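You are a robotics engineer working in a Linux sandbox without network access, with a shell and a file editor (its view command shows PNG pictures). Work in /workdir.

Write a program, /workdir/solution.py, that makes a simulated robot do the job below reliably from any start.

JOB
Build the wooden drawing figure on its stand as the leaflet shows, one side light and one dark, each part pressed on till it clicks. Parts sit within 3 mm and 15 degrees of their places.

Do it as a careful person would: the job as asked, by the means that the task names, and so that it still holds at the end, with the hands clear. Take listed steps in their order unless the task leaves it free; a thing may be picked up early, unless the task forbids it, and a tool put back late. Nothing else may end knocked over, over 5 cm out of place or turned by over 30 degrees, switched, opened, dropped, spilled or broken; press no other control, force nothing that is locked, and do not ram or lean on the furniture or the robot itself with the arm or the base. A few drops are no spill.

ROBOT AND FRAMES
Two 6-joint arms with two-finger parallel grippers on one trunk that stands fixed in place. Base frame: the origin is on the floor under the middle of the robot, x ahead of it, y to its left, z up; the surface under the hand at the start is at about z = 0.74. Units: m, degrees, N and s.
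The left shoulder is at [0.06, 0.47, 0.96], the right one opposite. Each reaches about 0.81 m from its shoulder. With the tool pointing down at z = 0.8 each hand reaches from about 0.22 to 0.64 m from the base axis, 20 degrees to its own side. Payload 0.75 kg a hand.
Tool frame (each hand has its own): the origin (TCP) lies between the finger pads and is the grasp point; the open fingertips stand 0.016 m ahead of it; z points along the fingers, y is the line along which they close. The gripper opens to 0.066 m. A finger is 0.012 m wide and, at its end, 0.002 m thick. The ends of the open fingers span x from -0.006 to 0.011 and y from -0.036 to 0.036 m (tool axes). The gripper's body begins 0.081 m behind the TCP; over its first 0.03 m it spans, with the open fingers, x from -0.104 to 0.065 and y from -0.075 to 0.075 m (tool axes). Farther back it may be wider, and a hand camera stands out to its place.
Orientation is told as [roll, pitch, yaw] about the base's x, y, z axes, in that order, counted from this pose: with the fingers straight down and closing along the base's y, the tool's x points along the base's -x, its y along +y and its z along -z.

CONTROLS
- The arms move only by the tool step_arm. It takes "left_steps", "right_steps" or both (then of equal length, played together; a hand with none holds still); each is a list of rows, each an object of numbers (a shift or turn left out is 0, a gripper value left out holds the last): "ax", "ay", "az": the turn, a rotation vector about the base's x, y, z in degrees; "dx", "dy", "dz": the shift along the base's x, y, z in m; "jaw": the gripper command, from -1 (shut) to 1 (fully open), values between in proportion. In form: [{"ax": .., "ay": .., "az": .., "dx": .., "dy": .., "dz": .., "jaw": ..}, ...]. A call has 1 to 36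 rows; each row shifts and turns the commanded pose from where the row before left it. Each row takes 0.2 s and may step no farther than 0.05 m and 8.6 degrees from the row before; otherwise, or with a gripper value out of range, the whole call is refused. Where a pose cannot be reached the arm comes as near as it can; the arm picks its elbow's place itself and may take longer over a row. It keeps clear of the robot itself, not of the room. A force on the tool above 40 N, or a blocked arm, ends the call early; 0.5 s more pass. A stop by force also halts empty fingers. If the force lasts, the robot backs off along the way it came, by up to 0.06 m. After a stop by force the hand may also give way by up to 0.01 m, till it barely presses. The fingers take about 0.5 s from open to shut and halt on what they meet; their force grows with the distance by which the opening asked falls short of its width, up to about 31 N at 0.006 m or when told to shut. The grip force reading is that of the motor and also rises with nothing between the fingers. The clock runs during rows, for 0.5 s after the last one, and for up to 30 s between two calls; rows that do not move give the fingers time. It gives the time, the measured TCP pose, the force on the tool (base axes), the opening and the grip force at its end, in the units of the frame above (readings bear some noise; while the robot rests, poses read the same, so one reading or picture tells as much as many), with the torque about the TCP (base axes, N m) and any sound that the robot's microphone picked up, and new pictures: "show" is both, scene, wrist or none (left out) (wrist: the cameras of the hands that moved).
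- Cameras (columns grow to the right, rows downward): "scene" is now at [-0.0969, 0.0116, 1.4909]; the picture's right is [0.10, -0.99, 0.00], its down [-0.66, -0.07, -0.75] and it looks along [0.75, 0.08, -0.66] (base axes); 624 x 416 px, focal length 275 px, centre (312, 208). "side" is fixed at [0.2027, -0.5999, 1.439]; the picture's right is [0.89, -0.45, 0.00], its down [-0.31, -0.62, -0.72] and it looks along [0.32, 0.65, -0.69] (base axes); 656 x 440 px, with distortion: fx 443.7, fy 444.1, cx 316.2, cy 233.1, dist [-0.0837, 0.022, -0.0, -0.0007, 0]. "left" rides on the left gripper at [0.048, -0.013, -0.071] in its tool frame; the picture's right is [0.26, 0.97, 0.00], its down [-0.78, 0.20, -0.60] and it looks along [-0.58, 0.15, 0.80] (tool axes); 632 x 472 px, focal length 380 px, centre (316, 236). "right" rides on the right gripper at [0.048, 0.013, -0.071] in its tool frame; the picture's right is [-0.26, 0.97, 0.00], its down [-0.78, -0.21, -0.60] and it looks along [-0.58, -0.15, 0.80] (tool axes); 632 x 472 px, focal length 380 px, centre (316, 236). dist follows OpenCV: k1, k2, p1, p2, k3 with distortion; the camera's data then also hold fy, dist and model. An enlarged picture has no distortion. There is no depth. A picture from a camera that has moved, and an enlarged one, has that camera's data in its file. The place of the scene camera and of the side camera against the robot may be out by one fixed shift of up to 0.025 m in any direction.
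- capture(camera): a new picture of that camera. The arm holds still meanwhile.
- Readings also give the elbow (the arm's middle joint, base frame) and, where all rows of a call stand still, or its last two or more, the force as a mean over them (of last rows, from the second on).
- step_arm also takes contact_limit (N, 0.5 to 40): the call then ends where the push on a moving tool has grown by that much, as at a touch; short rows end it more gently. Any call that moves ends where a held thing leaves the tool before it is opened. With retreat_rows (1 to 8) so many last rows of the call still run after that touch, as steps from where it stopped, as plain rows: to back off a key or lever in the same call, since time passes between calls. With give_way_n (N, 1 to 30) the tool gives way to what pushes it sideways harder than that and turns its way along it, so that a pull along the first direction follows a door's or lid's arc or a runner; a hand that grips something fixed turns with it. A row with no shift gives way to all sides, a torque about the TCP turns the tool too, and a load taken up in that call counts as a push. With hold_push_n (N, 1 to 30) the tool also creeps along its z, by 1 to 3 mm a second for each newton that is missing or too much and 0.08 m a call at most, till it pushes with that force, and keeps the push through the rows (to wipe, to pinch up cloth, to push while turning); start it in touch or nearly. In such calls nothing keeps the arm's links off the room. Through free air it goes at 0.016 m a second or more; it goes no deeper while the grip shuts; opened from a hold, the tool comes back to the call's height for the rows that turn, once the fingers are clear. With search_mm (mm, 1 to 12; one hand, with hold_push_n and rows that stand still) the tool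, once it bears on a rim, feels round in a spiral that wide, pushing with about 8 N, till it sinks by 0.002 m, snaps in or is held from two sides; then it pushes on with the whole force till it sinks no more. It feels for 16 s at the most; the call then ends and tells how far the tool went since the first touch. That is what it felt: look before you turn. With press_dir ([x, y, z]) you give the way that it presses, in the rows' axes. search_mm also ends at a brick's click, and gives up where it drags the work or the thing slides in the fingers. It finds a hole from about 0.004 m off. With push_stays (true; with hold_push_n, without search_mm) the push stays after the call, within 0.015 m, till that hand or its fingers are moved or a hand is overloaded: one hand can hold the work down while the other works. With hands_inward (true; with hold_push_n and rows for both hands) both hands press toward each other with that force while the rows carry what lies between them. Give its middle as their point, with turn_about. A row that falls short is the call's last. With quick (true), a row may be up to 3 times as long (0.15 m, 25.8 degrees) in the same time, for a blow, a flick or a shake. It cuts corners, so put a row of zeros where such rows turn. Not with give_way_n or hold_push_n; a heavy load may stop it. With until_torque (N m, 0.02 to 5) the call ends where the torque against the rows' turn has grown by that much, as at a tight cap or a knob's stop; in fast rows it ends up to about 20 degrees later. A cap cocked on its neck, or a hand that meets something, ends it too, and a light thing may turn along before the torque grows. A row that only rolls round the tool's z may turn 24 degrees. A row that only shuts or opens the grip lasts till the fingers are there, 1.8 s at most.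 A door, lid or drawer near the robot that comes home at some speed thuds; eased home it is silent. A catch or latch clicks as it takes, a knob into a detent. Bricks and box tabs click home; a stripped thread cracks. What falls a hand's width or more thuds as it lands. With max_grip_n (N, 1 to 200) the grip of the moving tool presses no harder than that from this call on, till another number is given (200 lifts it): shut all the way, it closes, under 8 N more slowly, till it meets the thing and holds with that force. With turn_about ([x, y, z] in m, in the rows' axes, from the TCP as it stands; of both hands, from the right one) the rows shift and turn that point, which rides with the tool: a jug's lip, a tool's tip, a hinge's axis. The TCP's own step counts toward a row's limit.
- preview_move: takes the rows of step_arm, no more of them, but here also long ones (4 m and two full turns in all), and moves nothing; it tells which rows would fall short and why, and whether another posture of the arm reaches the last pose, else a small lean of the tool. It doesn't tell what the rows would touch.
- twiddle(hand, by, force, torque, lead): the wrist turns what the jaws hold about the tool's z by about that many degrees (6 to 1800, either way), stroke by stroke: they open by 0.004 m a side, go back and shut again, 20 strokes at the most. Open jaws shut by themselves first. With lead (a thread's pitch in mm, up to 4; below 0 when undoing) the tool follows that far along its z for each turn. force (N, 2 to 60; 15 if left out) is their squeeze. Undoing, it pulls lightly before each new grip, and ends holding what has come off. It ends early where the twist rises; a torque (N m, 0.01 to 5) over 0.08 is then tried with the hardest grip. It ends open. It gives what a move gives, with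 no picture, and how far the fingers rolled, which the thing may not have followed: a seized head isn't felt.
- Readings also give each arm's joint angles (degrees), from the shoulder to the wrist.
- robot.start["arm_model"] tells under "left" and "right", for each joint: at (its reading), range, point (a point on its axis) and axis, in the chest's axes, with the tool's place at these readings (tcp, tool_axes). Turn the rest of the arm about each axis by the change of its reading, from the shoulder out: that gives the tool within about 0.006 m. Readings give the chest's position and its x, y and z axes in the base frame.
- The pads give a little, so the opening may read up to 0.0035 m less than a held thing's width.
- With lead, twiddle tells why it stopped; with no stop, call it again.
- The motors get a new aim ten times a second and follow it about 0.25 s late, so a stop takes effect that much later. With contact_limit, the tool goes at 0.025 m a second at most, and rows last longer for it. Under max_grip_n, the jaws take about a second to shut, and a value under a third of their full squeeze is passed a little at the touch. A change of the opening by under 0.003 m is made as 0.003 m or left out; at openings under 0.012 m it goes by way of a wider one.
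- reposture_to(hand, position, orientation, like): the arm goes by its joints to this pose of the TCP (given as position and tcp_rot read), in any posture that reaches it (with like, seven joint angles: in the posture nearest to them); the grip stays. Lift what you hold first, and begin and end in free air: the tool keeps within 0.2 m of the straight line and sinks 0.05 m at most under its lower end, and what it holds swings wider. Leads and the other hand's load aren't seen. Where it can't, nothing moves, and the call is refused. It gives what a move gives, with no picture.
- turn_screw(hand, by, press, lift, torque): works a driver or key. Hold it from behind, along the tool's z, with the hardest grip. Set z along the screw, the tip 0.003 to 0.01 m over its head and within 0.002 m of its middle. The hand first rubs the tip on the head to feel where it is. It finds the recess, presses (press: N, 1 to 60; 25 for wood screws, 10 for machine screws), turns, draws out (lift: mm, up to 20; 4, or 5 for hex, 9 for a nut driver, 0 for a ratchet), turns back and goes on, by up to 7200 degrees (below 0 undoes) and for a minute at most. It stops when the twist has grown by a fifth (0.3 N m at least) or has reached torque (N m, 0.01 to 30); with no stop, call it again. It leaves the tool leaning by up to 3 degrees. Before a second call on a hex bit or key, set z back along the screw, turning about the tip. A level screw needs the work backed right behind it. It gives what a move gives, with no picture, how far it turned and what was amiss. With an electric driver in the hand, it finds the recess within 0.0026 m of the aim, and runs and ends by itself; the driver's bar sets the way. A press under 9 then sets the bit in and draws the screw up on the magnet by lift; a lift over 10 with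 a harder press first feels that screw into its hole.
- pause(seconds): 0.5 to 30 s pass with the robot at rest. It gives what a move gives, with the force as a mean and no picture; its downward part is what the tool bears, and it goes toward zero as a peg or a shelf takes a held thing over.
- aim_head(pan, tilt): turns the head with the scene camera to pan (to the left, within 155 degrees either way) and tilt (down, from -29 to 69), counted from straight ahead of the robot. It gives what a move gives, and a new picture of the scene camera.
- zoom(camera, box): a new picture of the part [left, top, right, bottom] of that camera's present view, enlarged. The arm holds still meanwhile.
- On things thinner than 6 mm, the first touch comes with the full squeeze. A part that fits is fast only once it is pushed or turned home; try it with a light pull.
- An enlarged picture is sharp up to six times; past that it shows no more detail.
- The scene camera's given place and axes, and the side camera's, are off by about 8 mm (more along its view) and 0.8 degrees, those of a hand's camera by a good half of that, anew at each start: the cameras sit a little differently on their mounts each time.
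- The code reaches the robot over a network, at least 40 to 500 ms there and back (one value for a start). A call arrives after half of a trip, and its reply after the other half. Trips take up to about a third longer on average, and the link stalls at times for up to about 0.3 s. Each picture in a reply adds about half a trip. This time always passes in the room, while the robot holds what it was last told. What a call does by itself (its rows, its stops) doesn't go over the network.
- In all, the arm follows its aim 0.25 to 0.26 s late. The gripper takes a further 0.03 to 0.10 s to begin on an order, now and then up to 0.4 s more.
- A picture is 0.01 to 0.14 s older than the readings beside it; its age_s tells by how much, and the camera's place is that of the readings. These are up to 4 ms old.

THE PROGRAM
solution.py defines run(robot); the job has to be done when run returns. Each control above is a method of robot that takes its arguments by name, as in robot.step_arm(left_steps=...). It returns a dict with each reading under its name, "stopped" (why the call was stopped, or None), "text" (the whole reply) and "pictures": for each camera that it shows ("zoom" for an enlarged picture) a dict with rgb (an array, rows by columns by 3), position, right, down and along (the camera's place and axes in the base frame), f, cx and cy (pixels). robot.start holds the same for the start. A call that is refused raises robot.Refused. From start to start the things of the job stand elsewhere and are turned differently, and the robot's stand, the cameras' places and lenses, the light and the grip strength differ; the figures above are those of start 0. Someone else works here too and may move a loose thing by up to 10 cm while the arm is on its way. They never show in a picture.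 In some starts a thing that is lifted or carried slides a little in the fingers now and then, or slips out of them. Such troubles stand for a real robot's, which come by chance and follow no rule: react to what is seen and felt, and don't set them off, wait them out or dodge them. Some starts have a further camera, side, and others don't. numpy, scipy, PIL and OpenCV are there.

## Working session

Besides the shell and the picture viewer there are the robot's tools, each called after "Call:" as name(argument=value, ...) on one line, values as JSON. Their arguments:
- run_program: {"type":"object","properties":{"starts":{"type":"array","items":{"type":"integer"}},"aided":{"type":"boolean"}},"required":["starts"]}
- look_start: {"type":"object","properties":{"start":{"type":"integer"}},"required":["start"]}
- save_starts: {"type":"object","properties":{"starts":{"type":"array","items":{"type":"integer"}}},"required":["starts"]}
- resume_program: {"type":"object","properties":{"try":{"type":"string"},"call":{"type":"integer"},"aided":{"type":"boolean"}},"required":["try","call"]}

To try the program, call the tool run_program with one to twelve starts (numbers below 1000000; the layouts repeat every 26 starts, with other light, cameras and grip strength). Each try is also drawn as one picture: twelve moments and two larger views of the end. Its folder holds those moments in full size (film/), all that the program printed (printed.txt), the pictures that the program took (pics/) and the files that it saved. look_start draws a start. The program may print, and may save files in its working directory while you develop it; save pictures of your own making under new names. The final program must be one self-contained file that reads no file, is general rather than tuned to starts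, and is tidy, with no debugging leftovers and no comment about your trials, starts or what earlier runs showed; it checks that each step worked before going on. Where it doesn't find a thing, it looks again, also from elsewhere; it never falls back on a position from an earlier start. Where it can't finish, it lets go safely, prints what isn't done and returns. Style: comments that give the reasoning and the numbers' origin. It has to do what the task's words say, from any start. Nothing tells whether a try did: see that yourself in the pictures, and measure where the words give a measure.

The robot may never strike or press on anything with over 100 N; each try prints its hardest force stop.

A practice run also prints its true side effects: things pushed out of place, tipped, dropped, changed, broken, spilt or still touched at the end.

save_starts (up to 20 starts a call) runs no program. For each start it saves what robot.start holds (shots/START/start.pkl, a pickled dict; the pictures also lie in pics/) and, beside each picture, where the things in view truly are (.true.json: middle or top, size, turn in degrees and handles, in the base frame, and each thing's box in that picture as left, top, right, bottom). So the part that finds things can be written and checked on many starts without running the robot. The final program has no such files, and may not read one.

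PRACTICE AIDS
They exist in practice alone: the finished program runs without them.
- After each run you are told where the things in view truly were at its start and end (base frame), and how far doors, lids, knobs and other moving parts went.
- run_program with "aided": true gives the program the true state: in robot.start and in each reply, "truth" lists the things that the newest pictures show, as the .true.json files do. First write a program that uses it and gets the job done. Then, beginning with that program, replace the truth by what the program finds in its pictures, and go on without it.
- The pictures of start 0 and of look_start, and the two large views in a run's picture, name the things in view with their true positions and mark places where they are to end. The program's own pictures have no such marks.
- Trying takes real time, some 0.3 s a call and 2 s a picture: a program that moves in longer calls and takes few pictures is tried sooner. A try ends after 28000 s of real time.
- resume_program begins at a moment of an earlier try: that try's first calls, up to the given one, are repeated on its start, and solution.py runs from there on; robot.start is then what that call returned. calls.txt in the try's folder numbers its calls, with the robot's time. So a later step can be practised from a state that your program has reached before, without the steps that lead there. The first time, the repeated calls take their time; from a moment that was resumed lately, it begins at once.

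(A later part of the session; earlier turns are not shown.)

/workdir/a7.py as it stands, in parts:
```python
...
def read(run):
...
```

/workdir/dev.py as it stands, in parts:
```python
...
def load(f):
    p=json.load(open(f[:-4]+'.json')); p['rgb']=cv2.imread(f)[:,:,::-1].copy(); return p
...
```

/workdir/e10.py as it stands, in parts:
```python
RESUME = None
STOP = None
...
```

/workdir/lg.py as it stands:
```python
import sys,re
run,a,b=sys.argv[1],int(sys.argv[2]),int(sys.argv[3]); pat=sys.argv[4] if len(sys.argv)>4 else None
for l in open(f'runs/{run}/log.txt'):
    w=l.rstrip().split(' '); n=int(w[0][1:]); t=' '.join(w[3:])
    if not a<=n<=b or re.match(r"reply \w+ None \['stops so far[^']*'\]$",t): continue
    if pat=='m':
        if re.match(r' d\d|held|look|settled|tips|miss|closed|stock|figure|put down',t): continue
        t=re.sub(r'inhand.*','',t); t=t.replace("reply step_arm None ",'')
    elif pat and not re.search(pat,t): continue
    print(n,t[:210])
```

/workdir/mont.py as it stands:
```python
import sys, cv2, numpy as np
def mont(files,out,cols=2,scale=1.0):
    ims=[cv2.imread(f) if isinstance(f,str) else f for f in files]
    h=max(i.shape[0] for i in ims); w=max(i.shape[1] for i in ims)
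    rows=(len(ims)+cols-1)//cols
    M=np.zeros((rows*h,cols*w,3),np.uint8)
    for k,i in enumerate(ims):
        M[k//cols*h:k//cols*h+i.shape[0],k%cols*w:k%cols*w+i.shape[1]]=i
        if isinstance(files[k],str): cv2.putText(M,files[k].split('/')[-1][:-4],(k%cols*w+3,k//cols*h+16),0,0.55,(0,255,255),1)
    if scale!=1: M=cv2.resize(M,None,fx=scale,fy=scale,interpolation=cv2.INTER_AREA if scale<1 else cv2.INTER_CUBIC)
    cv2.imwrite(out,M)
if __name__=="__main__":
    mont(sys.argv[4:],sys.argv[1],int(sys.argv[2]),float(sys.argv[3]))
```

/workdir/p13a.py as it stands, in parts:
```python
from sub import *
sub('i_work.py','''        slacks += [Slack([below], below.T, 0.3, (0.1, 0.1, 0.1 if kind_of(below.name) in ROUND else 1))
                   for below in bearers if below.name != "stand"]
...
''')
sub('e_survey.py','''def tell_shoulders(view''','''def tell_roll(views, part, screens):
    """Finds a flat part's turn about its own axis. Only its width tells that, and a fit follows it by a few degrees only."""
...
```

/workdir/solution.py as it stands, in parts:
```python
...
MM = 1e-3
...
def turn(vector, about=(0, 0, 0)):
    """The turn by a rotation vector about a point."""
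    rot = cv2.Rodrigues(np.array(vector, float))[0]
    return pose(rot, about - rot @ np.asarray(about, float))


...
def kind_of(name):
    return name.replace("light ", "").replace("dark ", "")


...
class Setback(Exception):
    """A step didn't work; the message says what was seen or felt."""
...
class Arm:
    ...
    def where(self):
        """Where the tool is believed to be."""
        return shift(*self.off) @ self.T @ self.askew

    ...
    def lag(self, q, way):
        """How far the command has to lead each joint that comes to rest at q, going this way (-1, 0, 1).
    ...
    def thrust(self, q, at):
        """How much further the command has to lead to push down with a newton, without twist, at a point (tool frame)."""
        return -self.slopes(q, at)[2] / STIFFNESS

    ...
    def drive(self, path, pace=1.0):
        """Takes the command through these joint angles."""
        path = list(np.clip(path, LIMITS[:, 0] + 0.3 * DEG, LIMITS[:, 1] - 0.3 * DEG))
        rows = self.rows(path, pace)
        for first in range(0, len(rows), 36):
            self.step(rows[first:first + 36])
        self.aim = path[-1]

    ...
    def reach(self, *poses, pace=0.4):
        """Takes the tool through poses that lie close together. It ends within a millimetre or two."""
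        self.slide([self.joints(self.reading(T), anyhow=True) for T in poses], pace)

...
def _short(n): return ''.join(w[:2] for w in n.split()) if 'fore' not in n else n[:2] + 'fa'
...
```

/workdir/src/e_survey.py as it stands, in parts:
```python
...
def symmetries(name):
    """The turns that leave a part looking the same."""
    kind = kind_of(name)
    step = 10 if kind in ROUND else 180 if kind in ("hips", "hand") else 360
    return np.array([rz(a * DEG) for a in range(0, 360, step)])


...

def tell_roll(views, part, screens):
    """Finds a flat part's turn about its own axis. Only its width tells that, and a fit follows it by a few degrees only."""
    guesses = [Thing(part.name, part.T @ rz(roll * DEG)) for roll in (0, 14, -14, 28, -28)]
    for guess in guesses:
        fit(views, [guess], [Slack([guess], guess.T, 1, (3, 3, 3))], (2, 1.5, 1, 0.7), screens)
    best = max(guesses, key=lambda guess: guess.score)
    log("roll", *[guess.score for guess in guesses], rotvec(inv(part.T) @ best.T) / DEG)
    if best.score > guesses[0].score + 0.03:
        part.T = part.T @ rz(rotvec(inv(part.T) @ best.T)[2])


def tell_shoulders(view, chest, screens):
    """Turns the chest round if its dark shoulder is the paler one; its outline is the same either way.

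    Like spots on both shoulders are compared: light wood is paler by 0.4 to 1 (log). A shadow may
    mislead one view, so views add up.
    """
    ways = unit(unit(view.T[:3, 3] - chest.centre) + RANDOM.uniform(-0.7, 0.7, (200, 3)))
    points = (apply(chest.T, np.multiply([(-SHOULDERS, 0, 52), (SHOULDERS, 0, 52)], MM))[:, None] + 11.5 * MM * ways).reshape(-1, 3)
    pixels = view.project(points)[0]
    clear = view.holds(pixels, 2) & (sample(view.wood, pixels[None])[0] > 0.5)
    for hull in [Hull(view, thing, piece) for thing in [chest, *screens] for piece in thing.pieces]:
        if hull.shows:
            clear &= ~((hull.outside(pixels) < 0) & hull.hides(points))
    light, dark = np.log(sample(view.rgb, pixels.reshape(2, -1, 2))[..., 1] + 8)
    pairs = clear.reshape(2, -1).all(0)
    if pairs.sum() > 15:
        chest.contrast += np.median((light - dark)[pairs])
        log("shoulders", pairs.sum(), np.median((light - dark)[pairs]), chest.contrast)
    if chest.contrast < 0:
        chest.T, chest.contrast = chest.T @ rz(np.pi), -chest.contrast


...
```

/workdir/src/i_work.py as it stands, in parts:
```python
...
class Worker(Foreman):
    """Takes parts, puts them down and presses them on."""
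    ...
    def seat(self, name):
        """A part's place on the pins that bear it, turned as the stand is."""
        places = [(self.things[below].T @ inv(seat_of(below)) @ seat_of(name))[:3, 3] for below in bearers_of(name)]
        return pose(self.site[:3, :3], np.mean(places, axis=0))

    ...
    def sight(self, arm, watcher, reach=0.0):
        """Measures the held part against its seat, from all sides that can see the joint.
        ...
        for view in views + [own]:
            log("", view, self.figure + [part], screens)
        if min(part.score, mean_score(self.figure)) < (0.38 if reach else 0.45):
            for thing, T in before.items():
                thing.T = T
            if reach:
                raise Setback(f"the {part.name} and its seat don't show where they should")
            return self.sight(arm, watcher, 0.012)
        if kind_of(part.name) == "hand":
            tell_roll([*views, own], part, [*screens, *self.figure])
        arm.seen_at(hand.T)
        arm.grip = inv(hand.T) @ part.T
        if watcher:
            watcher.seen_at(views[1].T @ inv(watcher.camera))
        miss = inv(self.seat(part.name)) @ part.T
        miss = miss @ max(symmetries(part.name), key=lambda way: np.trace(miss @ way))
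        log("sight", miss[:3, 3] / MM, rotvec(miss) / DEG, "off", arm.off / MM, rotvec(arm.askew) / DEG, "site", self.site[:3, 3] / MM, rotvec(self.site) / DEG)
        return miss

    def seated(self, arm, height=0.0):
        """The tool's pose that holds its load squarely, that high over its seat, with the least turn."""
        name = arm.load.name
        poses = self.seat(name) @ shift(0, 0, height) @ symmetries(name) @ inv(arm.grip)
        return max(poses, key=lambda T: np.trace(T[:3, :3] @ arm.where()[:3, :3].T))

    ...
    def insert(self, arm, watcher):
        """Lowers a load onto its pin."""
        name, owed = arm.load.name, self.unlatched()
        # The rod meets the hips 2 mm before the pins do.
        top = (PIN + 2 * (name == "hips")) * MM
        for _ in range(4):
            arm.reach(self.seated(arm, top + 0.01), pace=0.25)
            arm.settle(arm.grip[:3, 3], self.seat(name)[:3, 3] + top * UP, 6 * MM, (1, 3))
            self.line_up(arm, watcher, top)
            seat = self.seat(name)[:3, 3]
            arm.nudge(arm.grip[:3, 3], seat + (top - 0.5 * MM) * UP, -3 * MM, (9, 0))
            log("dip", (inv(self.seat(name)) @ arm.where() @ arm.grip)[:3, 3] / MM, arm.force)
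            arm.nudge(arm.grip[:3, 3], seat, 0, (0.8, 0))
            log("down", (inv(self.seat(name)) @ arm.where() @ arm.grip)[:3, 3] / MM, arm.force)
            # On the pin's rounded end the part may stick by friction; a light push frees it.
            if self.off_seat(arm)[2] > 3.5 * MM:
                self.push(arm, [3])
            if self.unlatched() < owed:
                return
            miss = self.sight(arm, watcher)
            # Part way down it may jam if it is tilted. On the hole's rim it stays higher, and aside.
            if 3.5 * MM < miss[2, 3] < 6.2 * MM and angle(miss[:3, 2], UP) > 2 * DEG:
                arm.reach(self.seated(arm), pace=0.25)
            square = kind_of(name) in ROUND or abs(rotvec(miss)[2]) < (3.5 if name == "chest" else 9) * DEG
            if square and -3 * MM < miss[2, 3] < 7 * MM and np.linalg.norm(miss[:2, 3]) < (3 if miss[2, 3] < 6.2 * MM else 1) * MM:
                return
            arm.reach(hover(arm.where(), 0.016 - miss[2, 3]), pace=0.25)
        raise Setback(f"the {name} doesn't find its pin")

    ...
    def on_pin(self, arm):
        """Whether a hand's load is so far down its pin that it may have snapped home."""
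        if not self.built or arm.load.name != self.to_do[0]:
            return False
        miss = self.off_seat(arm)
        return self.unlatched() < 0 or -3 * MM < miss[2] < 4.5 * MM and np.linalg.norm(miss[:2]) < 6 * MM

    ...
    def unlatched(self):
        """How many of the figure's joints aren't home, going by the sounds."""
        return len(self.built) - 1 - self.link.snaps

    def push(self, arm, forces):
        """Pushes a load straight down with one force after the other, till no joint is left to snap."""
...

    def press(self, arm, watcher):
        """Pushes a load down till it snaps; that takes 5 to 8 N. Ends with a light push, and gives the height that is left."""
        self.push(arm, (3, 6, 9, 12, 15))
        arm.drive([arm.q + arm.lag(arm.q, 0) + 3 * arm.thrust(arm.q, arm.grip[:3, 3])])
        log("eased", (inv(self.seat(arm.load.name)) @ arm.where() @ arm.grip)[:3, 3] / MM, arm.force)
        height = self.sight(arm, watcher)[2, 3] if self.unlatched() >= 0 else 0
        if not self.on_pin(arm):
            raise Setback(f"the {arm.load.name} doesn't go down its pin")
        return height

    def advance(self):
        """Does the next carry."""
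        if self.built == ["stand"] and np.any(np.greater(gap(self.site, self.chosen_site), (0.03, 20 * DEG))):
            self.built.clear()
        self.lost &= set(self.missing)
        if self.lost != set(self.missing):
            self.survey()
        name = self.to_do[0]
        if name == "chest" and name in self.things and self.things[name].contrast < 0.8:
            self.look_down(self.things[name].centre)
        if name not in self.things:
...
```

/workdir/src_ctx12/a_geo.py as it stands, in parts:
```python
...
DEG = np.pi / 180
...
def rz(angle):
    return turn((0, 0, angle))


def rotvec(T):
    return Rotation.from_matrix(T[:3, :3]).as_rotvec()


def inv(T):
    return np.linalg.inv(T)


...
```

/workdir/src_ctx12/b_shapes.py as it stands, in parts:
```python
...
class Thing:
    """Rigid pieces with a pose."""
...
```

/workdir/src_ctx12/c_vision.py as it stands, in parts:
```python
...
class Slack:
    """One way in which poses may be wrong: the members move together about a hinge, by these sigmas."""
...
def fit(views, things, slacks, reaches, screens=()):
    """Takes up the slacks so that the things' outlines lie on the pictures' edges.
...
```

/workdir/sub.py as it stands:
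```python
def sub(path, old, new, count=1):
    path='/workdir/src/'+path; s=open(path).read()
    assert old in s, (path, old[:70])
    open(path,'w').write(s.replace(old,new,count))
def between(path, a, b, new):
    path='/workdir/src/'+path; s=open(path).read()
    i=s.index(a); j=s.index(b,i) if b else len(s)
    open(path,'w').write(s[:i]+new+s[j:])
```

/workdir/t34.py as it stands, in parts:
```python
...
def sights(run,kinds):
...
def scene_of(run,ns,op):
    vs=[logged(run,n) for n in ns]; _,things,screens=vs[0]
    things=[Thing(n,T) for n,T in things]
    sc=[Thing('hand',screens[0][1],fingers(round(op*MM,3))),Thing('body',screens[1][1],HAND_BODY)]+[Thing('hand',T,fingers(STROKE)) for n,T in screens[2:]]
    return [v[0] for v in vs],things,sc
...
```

```bash
cd /workdir && cat dev.py; grep -n "hand" runs/042_start61/log.txt | grep -E "STEP|BUILT|SETBACK"; python3 lg.py 042_start61 823 1100 'sight|roll|closed|held|push|STEP|BUILT|SETB|reply|dip|down' | cut -c1-220
```

```text
import glob,json,pickle,os,sys,time
for _f in sorted(glob.glob('/workdir/src/[a-y]_*.py')): exec(compile(open(_f).read(),_f,'exec'))
from mont import mont
np.set_printoptions(precision=2,suppress=True,linewidth=200)
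def load(f):
    p=json.load(open(f[:-4]+'.json')); p['rgb']=cv2.imread(f)[:,:,::-1].copy(); return p
def draw(v,things,screens=(),gain=1,k=1):
    im=cv2.resize(np.clip(v.rgb[:,:,::-1]*gain,0,255).astype(np.uint8),None,fx=k,fy=k)
    o=Outline(v,things,screens)
    if len(o.places):
        d,s=o.find(.0008)
        for p,a,b,sc in zip(o.pixels,d,s,o.scale): cv2.circle(im,tuple(np.round(((p+.5)*k-.5)*8).astype(int)),8,(255,255,0) if b>.3 and abs(a)<max(.0005,1/sc) else (255,0,255),-1,cv2.LINE_AA,3)
    return im
class Fake:
    def __init__(s,start): s.start=pickle.load(open(f'/workdir/shots/{start%26 if start%26<20 else 0}/start.pkl','rb'))
def cell(path):
    d=pickle.load(open(path,'rb')); s=int(path.split('start')[1].split('/')[0])
    c=Worker(Fake(s)); c.things={n:Thing(n,T) for n,T in d['things'].items()}; c.clutter=d['clutter']; c.built=d['built']; c.scene_fix=d['fix']
    c.board=Board(d['board']); c.board.things=c.things
    for a in c.arms:
        for k,v in d['arms'][a.name].items(): setattr(a,k,v)
        a.T=a.tool(a.q)
        if path.startswith("states"): a.note_pose(c.home(a)); a.aim=a.q
    return c

def state(run,call):
    s=int(run.split('start')[1])
    class U(pickle.Unpickler):
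        def persistent_load(_,p): return globals()[p[1]] if p[0]=='cls' else SHAPES[p[1]] if p[0]=='shape' else Fake(s)
    return upgrade(U(open('/workdir/runs/%s/state%04d.pkl'%(run,call),'rb')).load())
def upgrade(c):
    c.__dict__.setdefault('decoys',[]); c.__dict__.setdefault('unheard',[]); [t.__dict__.setdefault('contrast',0) for t in c.things.values()]; c.board.things=c.things
    for a in c.arms: a.__dict__.setdefault('barred',[])
    return c

def logged(run,n):
    "the view, things and screens of debug picture n"
    calls,T,things,screens=pickle.load(open(f'/workdir/runs/{run}/d{n:03d}.pkl','rb'))
    im=cv2.imread(f'/workdir/runs/{run}/d{n:03d}.jpg'); best=None
    for f in glob.glob(f'/workdir/runs/{run}/pics/*.png'):
        k=int(os.path.basename(f).split('_')[0])
        if not calls-6<=k<=calls+60: continue
        o=cv2.imread(f)
        if o.shape!=im.shape: continue
        e=np.abs(cv2.GaussianBlur(o,(0,0),.8).astype(int)-im).mean()
        if best is None or e<best[0]: best=e,f
    v=View(load(best[1])); v.T=T
    return v,things,screens

def picture_of(run,n):
    "the raw picture behind debug picture n"
    calls=pickle.load(open(f'/workdir/runs/{run}/d{n:03d}.pkl','rb'))[0]
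    im=cv2.imread(f'/workdir/runs/{run}/d{n:03d}.jpg'); best=None
    for f in glob.glob(f'/workdir/runs/{run}/pics/*.png'):
        k=int(os.path.basename(f).split('_')[0])
        if not calls-6<=k<=calls+60: continue
        o=cv2.imread(f)
        if o.shape!=im.shape: continue
        e=np.abs(cv2.GaussianBlur(o,(0,0),.8).astype(int)-im).mean()
        if best is None or e<best[0]: best=e,f
    return load(best[1])
def noted(run,n): return pickle.load(open(f'/workdir/runs/{run}/d{n:03d}.pkl','rb'))
def last_state(run,call):
    k=max(k for k in (int(f[-8:-4]) for f in glob.glob(f'/workdir/runs/{run}/state*.pkl')) if k<=call)
    return state(run,k)
class Replay:
    def __init__(s,pics): s.pics=list(pics); s.snaps=0
    def __call__(s,control,**k):
        p=s.pics.pop(0); return {'pictures':{n:p for n in ('zoom','left','right','scene')}}
def show(*w):
    out=[];w=list(w)
    while w:
        x=w.pop(0)
        if isinstance(x,View):
            t,s=w.pop(0),w.pop(0); SHOWN.append(draw(x,t,s)); out.append(' '.join('%s:%.2f'%(a.name[:2]+a.name.split()[-1][:2],a.score) for a in t if a.seen>10))
        elif isinstance(x,(float,np.floating)): out.append('%.2f'%x)
        elif isinstance(x,np.ndarray): out.append('['+' '.join('%.1f'%v for v in x.ravel())+']')
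        else: out.append(str(x))
    print(*out)
SHOWN=[]
def sheet(path,ims,cols,k=.8):
    fs=[]
    for i,im in enumerate(ims): cv2.imwrite(f'/tmp/s{i}.png',im); fs.append(f'/tmp/s{i}.png')
    os.system(f'python3 /workdir/mont.py {path} {cols} {k} '+' '.join(fs))
669:c789 2106s 236p STEP light hand left 8.15 True False [0.0 0.0] True [9.2 2.7 2.7] [2.6 0.8 -9.6]
678:c803 2137s 238p SETBACK the light hand sits too far askew in the fingers
686:c823 2180s 243p STEP light hand left 7.99 True False [0.0 0.0] True [9.6 2.8 0.1] [0.1 0.1 -10.0]
749:c885 2380s 265p BUILT light hand 0 [0.0 -0.0 4.5]
750:c885 2380s 265p STEP dark hand right 3.89 True False [0.0 0.0] True [9.5 2.6 -1.6] [-1.6 -0.4 -9.9]
799:c937 2522s 283p BUILT dark hand 0 [0.0 0.0 -9.3]
823 STEP light hand left 7.99 True False [0.0 0.0] True [9.6 2.8 0.1] [0.1 0.1 -10.0]
832 closed 5 13.00 12.32
833 closed 200 12.50 12.32
835 held d349 liha:0.85 [-1.1 -0.0 0.9] [-2.0 -1.7 -1.8] 12.50 1
842 held d353 liha:0.78 [-0.0 0.0 -0.0] [-0.1 0.2 -0.1] 12.30 1
844 roll 0.68 0.65 0.55 0.69 0.41 [1.4 -0.3 20.4]
844 sight [13.7 -44.5 27.4] [-0.3 3.1 1.7] off [3.1 1.5 -9.3] [-0.3 1.4 4.0] site [467.3 -35.0 751.6] [0.7 -0.3 -89.3]
851 held d357 liha:0.76 [-0.0 -0.0 0.0] [-0.0 -0.0 -0.1] 12.30 1
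853 roll 0.69 0.63 0.62 0.53 0.34 [0.1 0.4 1.0]
853 sight [-1.8 2.1 16.7] [-1.7 -0.7 3.5] off [5.3 2.5 -7.6] [-2.1 3.1 3.4] site [466.6 -35.0 751.6] [0.7 -0.3 -89.4]
862 held d361 liha:0.74 [-0.1 -0.0 -0.0] [-0.0 0.2 -0.1] 12.30 1
864 roll 0.67 0.62 0.63 0.52 0.35 [0.2 0.2 0.8]
864 sight [-1.4 -0.2 12.6] [-2.6 -1.6 5.9] off [5.3 2.8 -7.4] [-3.3 3.6 2.4] site [466.2 -35.3 751.5] [0.7 -0.3 -89.6]
867 held d365 liha:0.74 [-0.0 0.0 -0.0] [-0.0 0.1 -0.1] 12.30 1
869 roll 0.61 0.59 0.47 0.48 0.35 [0.2 0.1 1.2]
869 sight [-1.7 -0.7 13.6] [-1.0 0.1 4.0] off [6.0 2.8 -7.0] [-5.3 3.8 2.5] site [466.5 -35.7 751.6] [0.8 -0.3 -89.8]
870 dip [0.2 -0.5 5.8] [-3.5 7.1 1.9]
871 down [0.2 -0.4 1.1] [1.5 -2.0 4.6]
872 held d369 liha:0.51 [0.0 0.1 -0.1] [-0.1 -0.3 -0.4] 12.00 1
875 held d373 liha:0.57 [0.1 0.1 0.0] [-0.1 0.1 -0.3] 12.00 1
877 roll 0.46 0.40 0.35 0.35 0.25 [-0.2 -0.1 0.5]
877 sight [0.0 1.1 0.6] [-1.4 0.3 4.9] off [7.0 3.1 -6.6] [-5.6 5.2 1.9] site [466.4 -35.6 751.6] [0.7 -0.3 -89.8]
879 push 3 [0.8 0.5 -0.1] [-2.0 4.3 4.8] 12.00
880 reply step_arm None ['heard: snap']
880 push 6 [1.2 0.8 -0.9] [-0.2 0.3 9.1] 12.00
885 BUILT light hand 0 [0.0 -0.0 4.5]
885 STEP dark hand right 3.89 True False [0.0 0.0] True [9.5 2.6 -1.6] [-1.6 -0.4 -9.9]
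897 closed 5 13.10 12.25
898 closed 200 12.50 12.25
900 held d380 daha:0.88 [0.4 -0.4 -0.9] [-0.8 0.9 -2.0] 12.50 1
907 held d384 daha:0.88 [-0.1 0.0 0.0] [-0.1 -0.0 0.3] 12.50 1
909 roll 0.83 0.82 0.81 0.54 0.45 [0.0 0.0 0.8]
909 sight [7.0 -44.2 34.2] [0.8 1.0 1.2] off [-11.6 1.8 -4.6] [-1.5 -0.1 -0.4] site [470.8 -33.8 751.6] [0.8 -0.3 -87.3]
913 held d388 daha:0.90 [-0.0 -0.0 0.0] [-0.0 0.0 0.0] 12.50 1
915 roll 0.90 0.90 0.88 0.57 0.50 [-0.1 -0.1 0.9]
915 sight [1.4 2.1 14.2] [-0.7 -0.7 5.2] off [-10.5 1.5 -3.6] [-3.0 -0.5 -0.7] site [469.9 -34.1 751.6] [0.8 -0.3 -87.9]
919 held d392 daha:0.91 [0.0 0.0 0.0] [-0.0 -0.2 0.1] 12.50 1
921 roll 0.95 0.94 0.94 0.46 0.49 [0.0 0.0 -0.0]
921 sight [0.5 0.4 13.3] [0.9 -0.6 1.0] off [-10.7 1.3 -3.4] [-3.5 -1.9 -1.0] site [469.0 -34.4 751.6] [0.8 -0.3 -88.1]
925 dip [-1.1 0.1 2.8] [-2.8 -6.4 0.5]
926 down [-0.4 0.5 1.9] [-0.6 -0.6 5.6]
927 held d396 daha:0.70 [0.1 -0.1 -0.0] [0.0 0.4 0.2] 12.00 1
929 roll 0.95 0.94 0.95 0.38 0.55 [0.1 0.1 -1.7]
929 sight [-0.7 -0.3 1.6] [-4.1 -1.3 -8.9] off [-12.2 1.8 -3.3] [-2.3 0.4 -0.5] site [468.5 -34.5 751.6] [0.8 -0.3 -87.8]
931 push 3 [-0.2 -0.7 0.7] [-2.9 -4.9 5.6] 12.00
932 reply step_arm None ['heard: snap']
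932 push 6 [-0.6 -0.3 -3.7] [-4.3 -5.5 6.8] 12.00
937 BUILT dark hand 0 [0.0 0.0 -9.3]
```

```bash
cd /workdir && cat > t41.py <<'E'
__name__='x'
exec(open('t34.py').read())
for run in sys.argv[1:]:
    print(run)
    for name,ns,op,txt in sights(run,['hand']):
        views,things,sc=scene_of(run,ns,op); part=things[-1]
        site=things[0].T
        yaw0=rotvec(max(inv(site)@part.T@symmetries(name),key=np.trace))[2]/DEG
        out=[]
        for vs in ([views[1]] if len(views)>2 else views,[views[0]]):
            row=[]
            for roll in (0,12,-12,24,-24,36,-36):
                g=Thing(name,part.T@rz(roll*DEG))
                fit(vs,[g],[Slack([g],g.T,1.5,(3,3,4))],(2,1.5,1,.7),sc+things[:-1]); row.append((g.score,yaw0+rotvec(inv(part.T)@g.T)[2]/DEG))
            out.append(' '.join('%2d@%3d'%(100*s,r) for s,r in row)+' => %3d'%max(row)[1])
        print(name[:2],ns[0],len(views),'%.1f'%op,'%3d |'%yaw0,' || '.join(out))
E
export OMP_NUM_THREADS=1; for r in 042_start61 040_start15 042_start53 042_start55; do python3 t41.py $r > /tmp/o_$r.txt & done; wait; cat /tmp/o_042_start61.txt /tmp/o_040_start15.txt /tmp/o_042_start53.txt /tmp/o_042_start55.txt; ls runs/042_start61 | grep -v -E "^d[0-9]|state"
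```

```text
042_start61
li 354 3 12.3   1 | 45@  3 87@ 20 42@ -9 87@ 21 43@-23 46@ 33 40@-35 =>  21 || 73@  2 86@ 15 66@ -8 84@ 25 58@-20 80@ 35 66@-34 =>  15
li 358 3 12.3   3 | 48@  4 90@ 21 43@ -6 90@ 22 36@-18 43@ 38 34@-33 =>  22 || 82@  3 85@ 15 84@ -8 85@ 27 82@-19 83@ 38 82@-31 =>  15
li 362 3 12.3   5 | 49@  7 89@ 22 42@ -4 90@ 22 39@-17 41@ 40 34@-29 =>  22 || 79@  6 81@ 18 81@ -5 77@ 28 79@-16 71@ 40 77@-29 =>  18
li 366 3 12.3   3 | 86@ 14 86@ 15 43@ -5 87@ 16 37@-18 41@ 39 38@-32 =>  16 ||  0@  3  0@ 15  0@ -8  0@ 27  0@-20  0@ 39  0@-32 =>  39
li 374 3 12.0   4 | 49@  5 84@ 24 43@ -5 86@ 25 36@-17 49@ 37 34@-30 =>  25 ||  0@  4  0@ 16  0@ -7  0@ 28  0@-19  0@ 40  0@-31 =>   4
da 385 3 12.5   1 | 90@  9 90@ 10 45@ -8 56@ 24 40@-21 76@ 45 37@-33 =>  10 || 91@  2 91@  5 86@ -3 68@ 14 74@-19 48@ 31 52@-31 =>   2
da 389 3 12.5   5 | 90@  6 90@  7 90@  5 49@ 27 44@-17 50@ 42 36@-29 =>   5 || 85@  3 82@  8 85@ -2 56@ 24 73@-14 45@ 36 55@-27 =>  -2
da 393 3 12.5   0 | 91@  0 91@  1 91@  0 51@ 21 45@-22 45@ 36 40@-34 =>   0 || 87@  1 84@ 11 84@ -9 80@ 22 74@-22 55@ 35 72@-33 =>   1
da 397 3 12.0  -8 | 91@-10 91@ -9 91@-11 48@ 11 49@-31 15@ 26 46@-44 => -10 || 87@ -8 86@  2 87@-20 83@ 13 85@-31 75@ 25 83@-42 => -20
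040_start15
li 427 3 11.8  -7 | 85@ -9 62@  1 82@-19 51@ 13 81@-30 44@ 26 73@-36 =>  -9 ||  0@ -7  0@  4  0@-19  0@ 16  0@-31  0@ 28  0@-43 =>  28
li 431 3 11.8   0 | 71@  1 64@  7 56@-10 43@ 22 49@-22 24@ 35 52@-36 =>   1 || 56@  0 64@ 12  0@-11  0@ 24  0@-23  0@ 36  0@-35 =>  12
li 435 3 11.8   1 | 59@  1 46@  9 42@ -8 29@ 24 42@-22 30@ 37 44@-36 =>   1 || 78@  1 79@ 13 78@-10 78@ 24 78@-21 77@ 36 75@-33 =>  13
li 439 3 11.8   0 | 74@  0 74@  3 75@ -3 61@ 22 51@-22 56@ 34 54@-36 =>  -3 || 74@  0 73@ 12 72@-11 71@ 23 73@-23 70@ 35 70@-34 =>   0
da 450 3 12.4  -1 | 50@ -5 42@  8 91@-18 37@ 20 91@-20 20@ 33 88@-45 => -18 || 85@-11 61@  7 92@-16 66@ 21 92@-19 65@ 29 86@-22 => -19
da 454 3 12.4   0 | 49@ -2 42@ 10 90@-16 38@ 22 89@-16 37@ 35 48@-36 => -16 || 85@ -1 84@ 10 87@-12 80@ 22 86@-23 81@ 34 82@-34 => -12
da 458 3 12.4  -1 | 89@-14 44@  9 90@-15 40@ 21 90@-16 37@ 34 48@-36 => -16 || 86@ -1 83@ 10 86@-13 82@ 21 85@-23 80@ 33 80@-35 => -13
da 462 3 12.4  -2 | 91@-16 45@  7 92@-17 40@ 19 91@-17 37@ 33 46@-38 => -17 || 85@ -2 85@  9 86@-14 84@ 20 85@-25 83@ 32 81@-36 => -14
042_start53
li 381 3 12.0  -5 | 90@ -7 81@ -3 87@-11 49@ 16 89@-32 43@ 28 87@-35 =>  -7 ||  0@ -5  0@  6  0@-17  0@ 18  0@-29  0@ 30  0@-41 =>  30
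li 385 3 11.9   0 | 86@  0 86@  1 85@ -1 50@ 21 54@-22 44@ 34 54@-36 =>   0 || 79@  0 77@ 11  0@-12 25@ 23  0@-24 24@ 35  0@-36 =>   0
li 389 3 11.9  -1 | 86@  0 88@  0 83@ -2 50@ 20 57@-25 45@ 33 78@-48 =>   0 || 81@ -1 80@ 10  0@-13 31@ 22  0@-25  0@ 34  0@-37 =>  -1
li 393 3 11.9   0 | 86@  0 83@  0 84@ -2 47@ 21 46@-22 40@ 34 79@-49 =>   0 || 81@  0 84@ 11 82@-12 78@ 22 82@-23 76@ 33 76@-34 =>  11
da 404 3 11.9  -1 | 92@ -1 91@ -1 91@ -2 49@ 22 43@-24 46@ 34 39@-36 =>  -1 || 92@ -2 91@  2 91@ -7 67@ 15 80@-16 54@ 28 56@-33 =>  -2
da 408 3 11.9   0 | 92@  0 91@  0 92@ -1 44@ 20 46@-22 38@ 35 40@-36 =>   0 || 93@ -2 90@  4 92@ -7 63@ 19 84@-14 54@ 30 55@-32 =>  -2
da 412 3 11.9  -1 | 92@ -1 92@  0 92@ -1 45@ 21 46@-22 22@ 34 40@-36 =>  -1 || 92@ -1 90@  3 90@ -7 67@ 16 82@-14 53@ 30 57@-32 =>  -1
da 416 3 11.9  -1 | 92@ -1 91@  0 92@ -2 44@ 19 46@-23 21@ 34 42@-37 =>  -1 || 88@ -1 83@  5 88@ -7 71@ 14 79@-15 51@ 30 51@-34 =>  -7
042_start55
li 383 3 11.9   0 | 77@  2 89@ 11 61@ -9 75@ 21 47@-22 68@ 34 40@-35 =>  11 ||  0@  0  0@ 12  0@-11  0@ 24  0@-23  0@ 36  0@-35 =>  36
li 387 3 11.9   0 | 90@  1 85@  3 88@  0 60@ 23 44@-19 54@ 36 33@-33 =>   1 ||  0@  0  0@ 12  0@-11  0@ 24  0@-23  0@ 36  0@-35 =>  36
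li 391 3 11.9   0 | 88@  0 84@  3 87@  0 54@ 23 44@-20 53@ 35 20@-35 =>   0 || 64@  0 68@ 12 64@-11 66@ 24 64@-23 65@ 36 59@-35 =>  12
li 395 3 11.9   1 | 84@  2 78@  7 81@  0 53@ 24 42@-20 48@ 37 18@-33 =>   2 || 66@  1 69@ 13 66@-10 66@ 25 63@-22 65@ 37 61@-33 =>  13
da 406 3 11.9  -2 | 92@ -2 91@ -1 91@ -3 45@ 21 46@-24 45@ 35 40@-36 =>  -2 || 93@ -3 90@  1 92@-10 54@ 18 87@-21 44@ 29 78@-29 =>  -3
da 410 3 11.9  -1 | 91@ -1 91@ -1 90@ -2 49@ 20 48@-23 46@ 35 43@-36 =>  -1 || 92@ -2 91@  2 90@ -9 72@ 11 83@-21 44@ 30 74@-28 =>  -2
da 414 3 11.9  -1 | 91@ -1 90@  0 91@ -2 23@ 21 47@-24 47@ 34 42@-36 =>  -1 || 93@ -2 91@  1 91@ -9 70@ 11 83@-21 43@ 30 74@-28 =>  -2
da 418 3 11.9  -1 | 92@ -1 92@ -1 92@ -2 20@ 20 47@-24 42@ 34 42@-36 =>  -1 || 93@ -2 91@  2 90@ -9 70@ 11 84@-20 44@ 30 73@-28 =>  -2
calls.txt
film
film.png
log.txt
pics
printed.txt
raw.txt
solution.py
```

```bash
cd /workdir && rm -rf src_ctx13 && cp -r src src_ctx13 && cat > p14a.py <<'E'
from sub import *
between('e_survey.py','def tell_roll(','def tell_shoulders(','''def tell_roll(views, part, screens):
    """Finds a flat part's turn about its own axis. Only its width tells that, and a fit follows it by a few degrees only.

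    Two turns give each width, so the nearer one is preferred.
    """
    guesses = [Thing(part.name, part.T @ rz(roll * DEG)) for roll in (0, 12, -12, 24, -24)]
    for guess in guesses:
        fit(views, [guess], [Slack([guess], guess.T, 1.5, (3, 3, 4))], (2, 1.5, 1, 0.7), screens)
    rolls = [rotvec(inv(part.T) @ guess.T)[2] for guess in guesses]
    score, roll = max(zip([guess.score - 0.25 * abs(roll) for guess, roll in zip(guesses, rolls)], rolls))
    log("roll", *[guess.score for guess in guesses], roll / DEG)
    if score > 0.5:
        part.T = part.T @ rz(roll)


''')
sub('i_work.py','''        if kind_of(part.name) == "hand":
            tell_roll([*views, own], part, [*screens, *self.figure])
''','''        # Seen from aside, a hand's width changes most with its turn.
        if kind_of(part.name) == "hand":
            tell_roll(views[1:] or [*views, own], part, [*screens, *self.figure])
''')
between('i_work.py','    def press(self, arm, watcher):','    def advance(self):','''    def press(self, arm, watcher):
        """Pushes a load down till it snaps; that takes 5 to 8 N. Ends with a light push, and gives the height that is left.

        A hand's ball may roll between the fingers meanwhile. It is then turned back, which pops it loose, and pushed again.
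        """
        rolls = kind_of(arm.load.name) == "hand"
        for again in range(3):
            if again:
                arm.reach(self.seated(arm), pace=0.25)
            self.push(arm, (3, 6, 9, 12, 15))
            arm.drive([arm.q + arm.lag(arm.q, 0) + 3 * arm.thrust(arm.q, arm.grip[:3, 3])])
            log("eased", (inv(self.seat(arm.load.name)) @ arm.where() @ arm.grip)[:3, 3] / MM, arm.force)
            miss = self.sight(arm, watcher) if rolls or self.unlatched() >= 0 else np.eye(4)
            if not self.on_pin(arm):
                raise Setback(f"the {arm.load.name} doesn't go down its pin")
            if not rolls or abs(rotvec(miss)[2]) < 9 * DEG:
                break
        return miss[2, 3] * (self.unlatched() >= 0)

''')
sub('i_work.py','''(3.5 if name == "chest" else 9) * DEG''','''(3.5 if name == "chest" else 7) * DEG''')
E
python3 p14a.py && cat > e14.py <<'E'
_tr, _press = tell_roll, Worker.press
_ON = [False]
def tell_roll(*a):
    if _ON[0]: _tr(*a)
def _pr(c, arm, watcher):
    _ON[0] = True
    try: return _press(c, arm, watcher)
    finally: _ON[0] = False
Worker.press = _pr
_log3 = log
def log(*w):
    _log3(*w)
    if w and isinstance(w[0], str) and w[0] in ('sight', 'BUILT', 'push', 'eased', 'dip', 'down'):
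        _log3('   TRUTH', *['%s %d,%d,%d %d/%d' % (_short(n), t['centre'][0] * 1000 + .5, np.round(t['centre'][1] * 1000), t['centre'][2] * 1000 + .5, t['yaw'], t['tilt']) for n, t in _TRUTH.items() if n.split()[-1] in ('stand', 'hand', 'forearm', 'chest')])
E
sed -e "s/^RESUME = None/RESUME = ('042_start61', 823)/" e10.py > /tmp/e.py; cat e14.py >> /tmp/e.py; ./build.sh /tmp/e.py; python3 lint.py solution.py | head; sed -n 820,826p runs/042_start61/calls.txt
```

```text
unused bearers_of other
unused fingers side
unused fit sign
unused guesses k
unused second_guess at
unused flanks inner
unused flanks x
unused flanks y
unused flanks along
unused begin T
820 1245.0 s zoom
821 1245.2 s zoom
822 1245.5 s zoom
823 1247.6 s zoom
824 1250.3 s step_arm
825 1254.2 s step_arm
826 1254.4 s capture
```

Call:
resume_program(try="042_start61", call=823, aided=true)

```text
start 61: the program ran to its end; ended at 1440 s after 142 calls; force stops 0; side effects: none; picture: runs/043_start61/film.png
truly, at the start (base frame, m): weighted figure stand middle [0.462, -0.03, 0.83], turned -90.0 degrees; light foot middle [0.285, 0.026, 0.749], turned 89.0 degrees; light shin middle [0.41, 0.124, 0.757], turned 6.0 degrees; light thigh middle [0.275, 0.228, 0.75], turned -178.0 degrees; dark foot middle [0.358, -0.121, 0.758], turned -168.0 degrees; dark shin middle [0.417, -0.161, 0.757], turned -87.0 degrees; dark thigh middle [0.501, -0.19, 0.759], turned -164.0 degrees; hips middle [0.473, 0.3, 0.755], turned 169.0 degrees; chest middle [0.459, -0.365, 0.755], turned -32.0 degrees; head middle [0.527, 0.19, 0.772], turned -90.0 degrees; light upper arm middle [0.555, -0.025, 0.757], turned -25.0 degrees; light forearm middle [0.478, 0.175, 0.755], turned 28.0 degrees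; light hand middle [0.559, 0.232, 0.755], turned 119.0 degrees; dark upper arm middle [0.366, -0.049, 0.757], turned 86.0 degrees; dark forearm middle [0.386, -0.232, 0.755], turned 3.0 degrees; dark hand middle [0.302, -0.053, 0.746], turned 36.0 degrees
truly, at the end (base frame, m): weighted figure stand middle [0.465, -0.03, 0.83], turned -88.0 degrees; light foot middle [0.454, -0.011, 0.781], turned -89.0 degrees; light shin middle [0.464, -0.011, 0.817], turned 78.0 degrees; light thigh middle [0.464, -0.011, 0.876], turned 75.0 degrees; dark foot middle [0.455, -0.049, 0.781], turned -89.0 degrees; dark shin middle [0.466, -0.049, 0.817], turned -111.0 degrees; dark thigh middle [0.466, -0.049, 0.876], turned -99.0 degrees; hips middle [0.465, -0.03, 0.924], turned 93.0 degrees; chest middle [0.465, -0.03, 0.972], turned -89.0 degrees; head middle [0.465, -0.03, 1.024], turned -81.0 degrees; light upper arm middle [0.464, 0.007, 1.024], turned 82.0 degrees; light forearm middle [0.464, 0.007, 1.066], turned 75.0 degrees; light hand middle [0.464, 0.007, 1.098], turned 90.0 degrees; dark upper arm middle [0.466, -0.067, 1.024], turned -75.0 degrees; dark forearm middle [0.466, -0.067, 1.066], turned -105.0 degrees; dark hand middle [0.466, -0.067, 1.098], turned 87.0 degrees
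Setback at the light hand: the light hand sits too far askew in the fingers.
  at call 836
[] 0
965 calls 2321 s
```

```bash
cd /workdir; ls -t runs | head -3; cat runs/042_start56/printed.txt; python3 lg.py 042_start56 0 100 | cut -c1-260
```

```text
043_start61
042_start56
042_start53
Setback at the light foot: the right arm was stopped (stopped in row 5 (right hand): the held thing left the tool; the commanded pose is now the measured one).
  at call 22
Setback at the light foot: the left arm was stopped (stopped in row 6 (left hand): the held thing left the tool; the commanded pose is now the measured one).
  at call 91
Setback at the dark shin: the dark shin and its seat don't show where they should.
  at call 342
Setback at the dark shin: the dark shin and its seat don't show where they should.
  at call 418
The figure is built; every part was heard to click.
1267 calls 3763 s
0 calibrated left 0.66 [5.3 -1.2 -8.1]
1 calibrated right 0.58 [6.8 2.4 -1.3]
11 stock doubtful [] light hand:1.78 head:1.77 dark upper arm:1.72 light upper arm:1.72 stand:1.71 chest:1.71 light shin:1.70 dark thigh:1.70 light thigh:1.69 light foot:1.65 dark shin:1.64 dark forearm:1.62 dark 
11 look left d001 liha:0.86 he:0.93 st:0.88 lith:0.84 lifo:0.69 lifa:0.83 bo:0.95 [-8.7 8.2 3.3] [1.3 -1.2 -1.0]
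11 look right d002 daupar:0.89 liupar:0.80 st:0.74 ch:0.85 dath:0.88 lith:0.75 lifo:0.85 dash:0.92 dafa:0.87 dafo:0.83 hi:0.80 bo:0.94 [-3.8 5.6 2.2] [0.6 3.2 -1.1]
11 STEP light upper arm right 11.56 False False [0.0 0.0] True [5.9 -3.4 -7.3] [-6.3 3.7 -6.8]
14 look right d003 he:0.92 liupar:0.90 hi:0.75 daha:0.71 [7.1 3.5 0.8] [-1.9 1.0 1.3]
16 look right d004 he:0.88 liupar:0.92 hi:0.55 [7.0 2.9 -0.7] [-1.9 1.5 1.2]
18 look right d005 liupar:0.87 hi:0.52 [7.3 3.2 -2.1] [-2.1 1.5 1.3]
19 miss [0.1 -0.4 -0.1] [0.0 0.0 -0.2] tips 0.34 lean [-0.0 0.0 0.0]
20 closed 5 13.60 15.36
21 closed 200 12.40 15.36
22 reply step_arm stopped in row 5 (right hand): the held thing left the tool; the commanded pose is now the measured one ['stopped in row 5 (right hand): the held thing left the tool; the commanded pose is now th
22 SETBACK the right arm was stopped (stopped in row 5 (right hand): the held thing left the tool; the commanded pose is now the measured one)
36 stock doubtful ['dark hand'] light upper arm:1.72 stand:1.71 MISSING []
36 STEP light foot left 8.16 False False [0.0 0.0] True [-6.0 0.0 -8.0] [-8.0 0.0 6.0]
39 look left d006 lifo:0.82 dafo:0.59 st:0.70 [3.5 8.4 -3.7] [0.5 0.8 -0.7]
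41 look left d007 lifo:0.71 dash:0.15 dafo:0.51 [2.9 7.4 -1.2] [1.1 1.4 -1.1]
43 look left d008 lifo:0.70 dash:0.21 dafo:0.65 [2.4 7.8 -1.1] [1.4 1.4 -0.9]
46 miss [0.8 -1.0 0.9] [-0.1 0.0 0.4] tips 1.56 lean [-7.7 0.0 0.0]
47 closed 5 43.30 43.45
48 closed 200 42.70 43.45
50 held d009 lifo:0.75 [0.9 0.6 -0.2] [3.5 -5.5 1.8] 42.70 1
52 look left d010 liha:0.84 lish:0.86 bo:0.92 [-3.9 4.8 -5.8] [0.7 -1.7 -1.0]
54 look left d011 liha:0.70 lish:0.84 [-4.2 5.1 -5.9] [0.7 -2.0 -1.0]
55 put down 1 [-0.4 0.6 -2.3] [-13.2 7.6 6.6]
59 look left d012 liha:0.84 lish:0.78 lith:0.89 lifo:0.79 bo:0.91 [-3.7 4.4 -3.6] [1.2 -1.5 -0.8]
59 STEP dark foot left 11.91 False False [0.0 0.0] True [-5.2 3.0 -8.0] [-6.9 4.0 6.0]
62 shoulders 31 -0.77 -0.77
62 look left d013 daupar:0.51 dash:0.80 dafa:0.73 dafo:0.66 [-0.6 10.2 -2.9] [-0.4 0.6 -0.6]
64 look left d014 daupar:0.33 dath:0.53 dash:0.76 dafo:0.52 [-0.7 10.7 -1.3] [-0.6 0.9 -0.7]
66 look left d015 daupar:0.18 dath:0.56 dash:0.61 dafo:0.36 [-1.1 10.4 -1.8] [-0.7 0.8 -0.5]
67 miss [1.9 -0.8 0.5] [-0.0 0.0 0.1] tips 0.97 lean [-0.0 -0.0 0.0]
68 closed 5 43.20 43.45
69 closed 200 42.30 43.45
71 held d016 dafo:0.68 [1.6 0.4 -1.3] [2.1 5.2 0.3] 42.30 1
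73 look left d017 lith:0.89 lifa:0.85 lifo:0.83 bo:0.85 [-0.9 4.5 -2.9] [1.7 -1.2 -1.1]
75 look left d018 lith:0.86 lifa:0.88 lifo:0.77 [-1.1 4.3 -2.9] [1.9 -1.2 -1.0]
76 put down 1 [-0.3 1.0 0.7] [-13.4 9.5 7.4]
80 look left d019 lith:0.89 lifa:0.83 lifo:0.86 dafo:0.69 bo:0.85 [-0.4 5.4 -2.1] [1.6 -1.4 -0.9]
80 STEP dark hand left 40.43 False True [0.0 0.0] False [3.2 -4.7 -8.2] [6.0 -5.8 5.6]
83 look left d020 hi:0.84 daha:0.84 liupar:0.88 st:0.81 [-2.3 -1.1 2.9] [-0.7 1.7 -0.8]
85 look left d021 hi:0.81 daha:0.87 liupar:0.86 [-2.7 -0.9 2.3] [-0.4 1.7 -0.8]
87 look left d022 hi:0.73 daha:0.86 liupar:0.88 [-2.3 -0.7 3.5] [-0.5 1.6 -0.7]
88 miss [-0.3 -0.8 0.6] [-0.3 0.1 0.3] tips 1.05 lean [-6.2 -5.2 0.0]
89 closed 5 17.30 30.12
90 closed 8 17.30 30.12
91 reply step_arm stopped in row 6 (left hand): the held thing left the tool; the commanded pose is now the measured one ['stopped in row 6 (left hand): the held thing left the tool; the commanded pose is now the 
91 SETBACK the left arm was stopped (stopped in row 6 (left hand): the held thing left the tool; the commanded pose is now the measured one)
```

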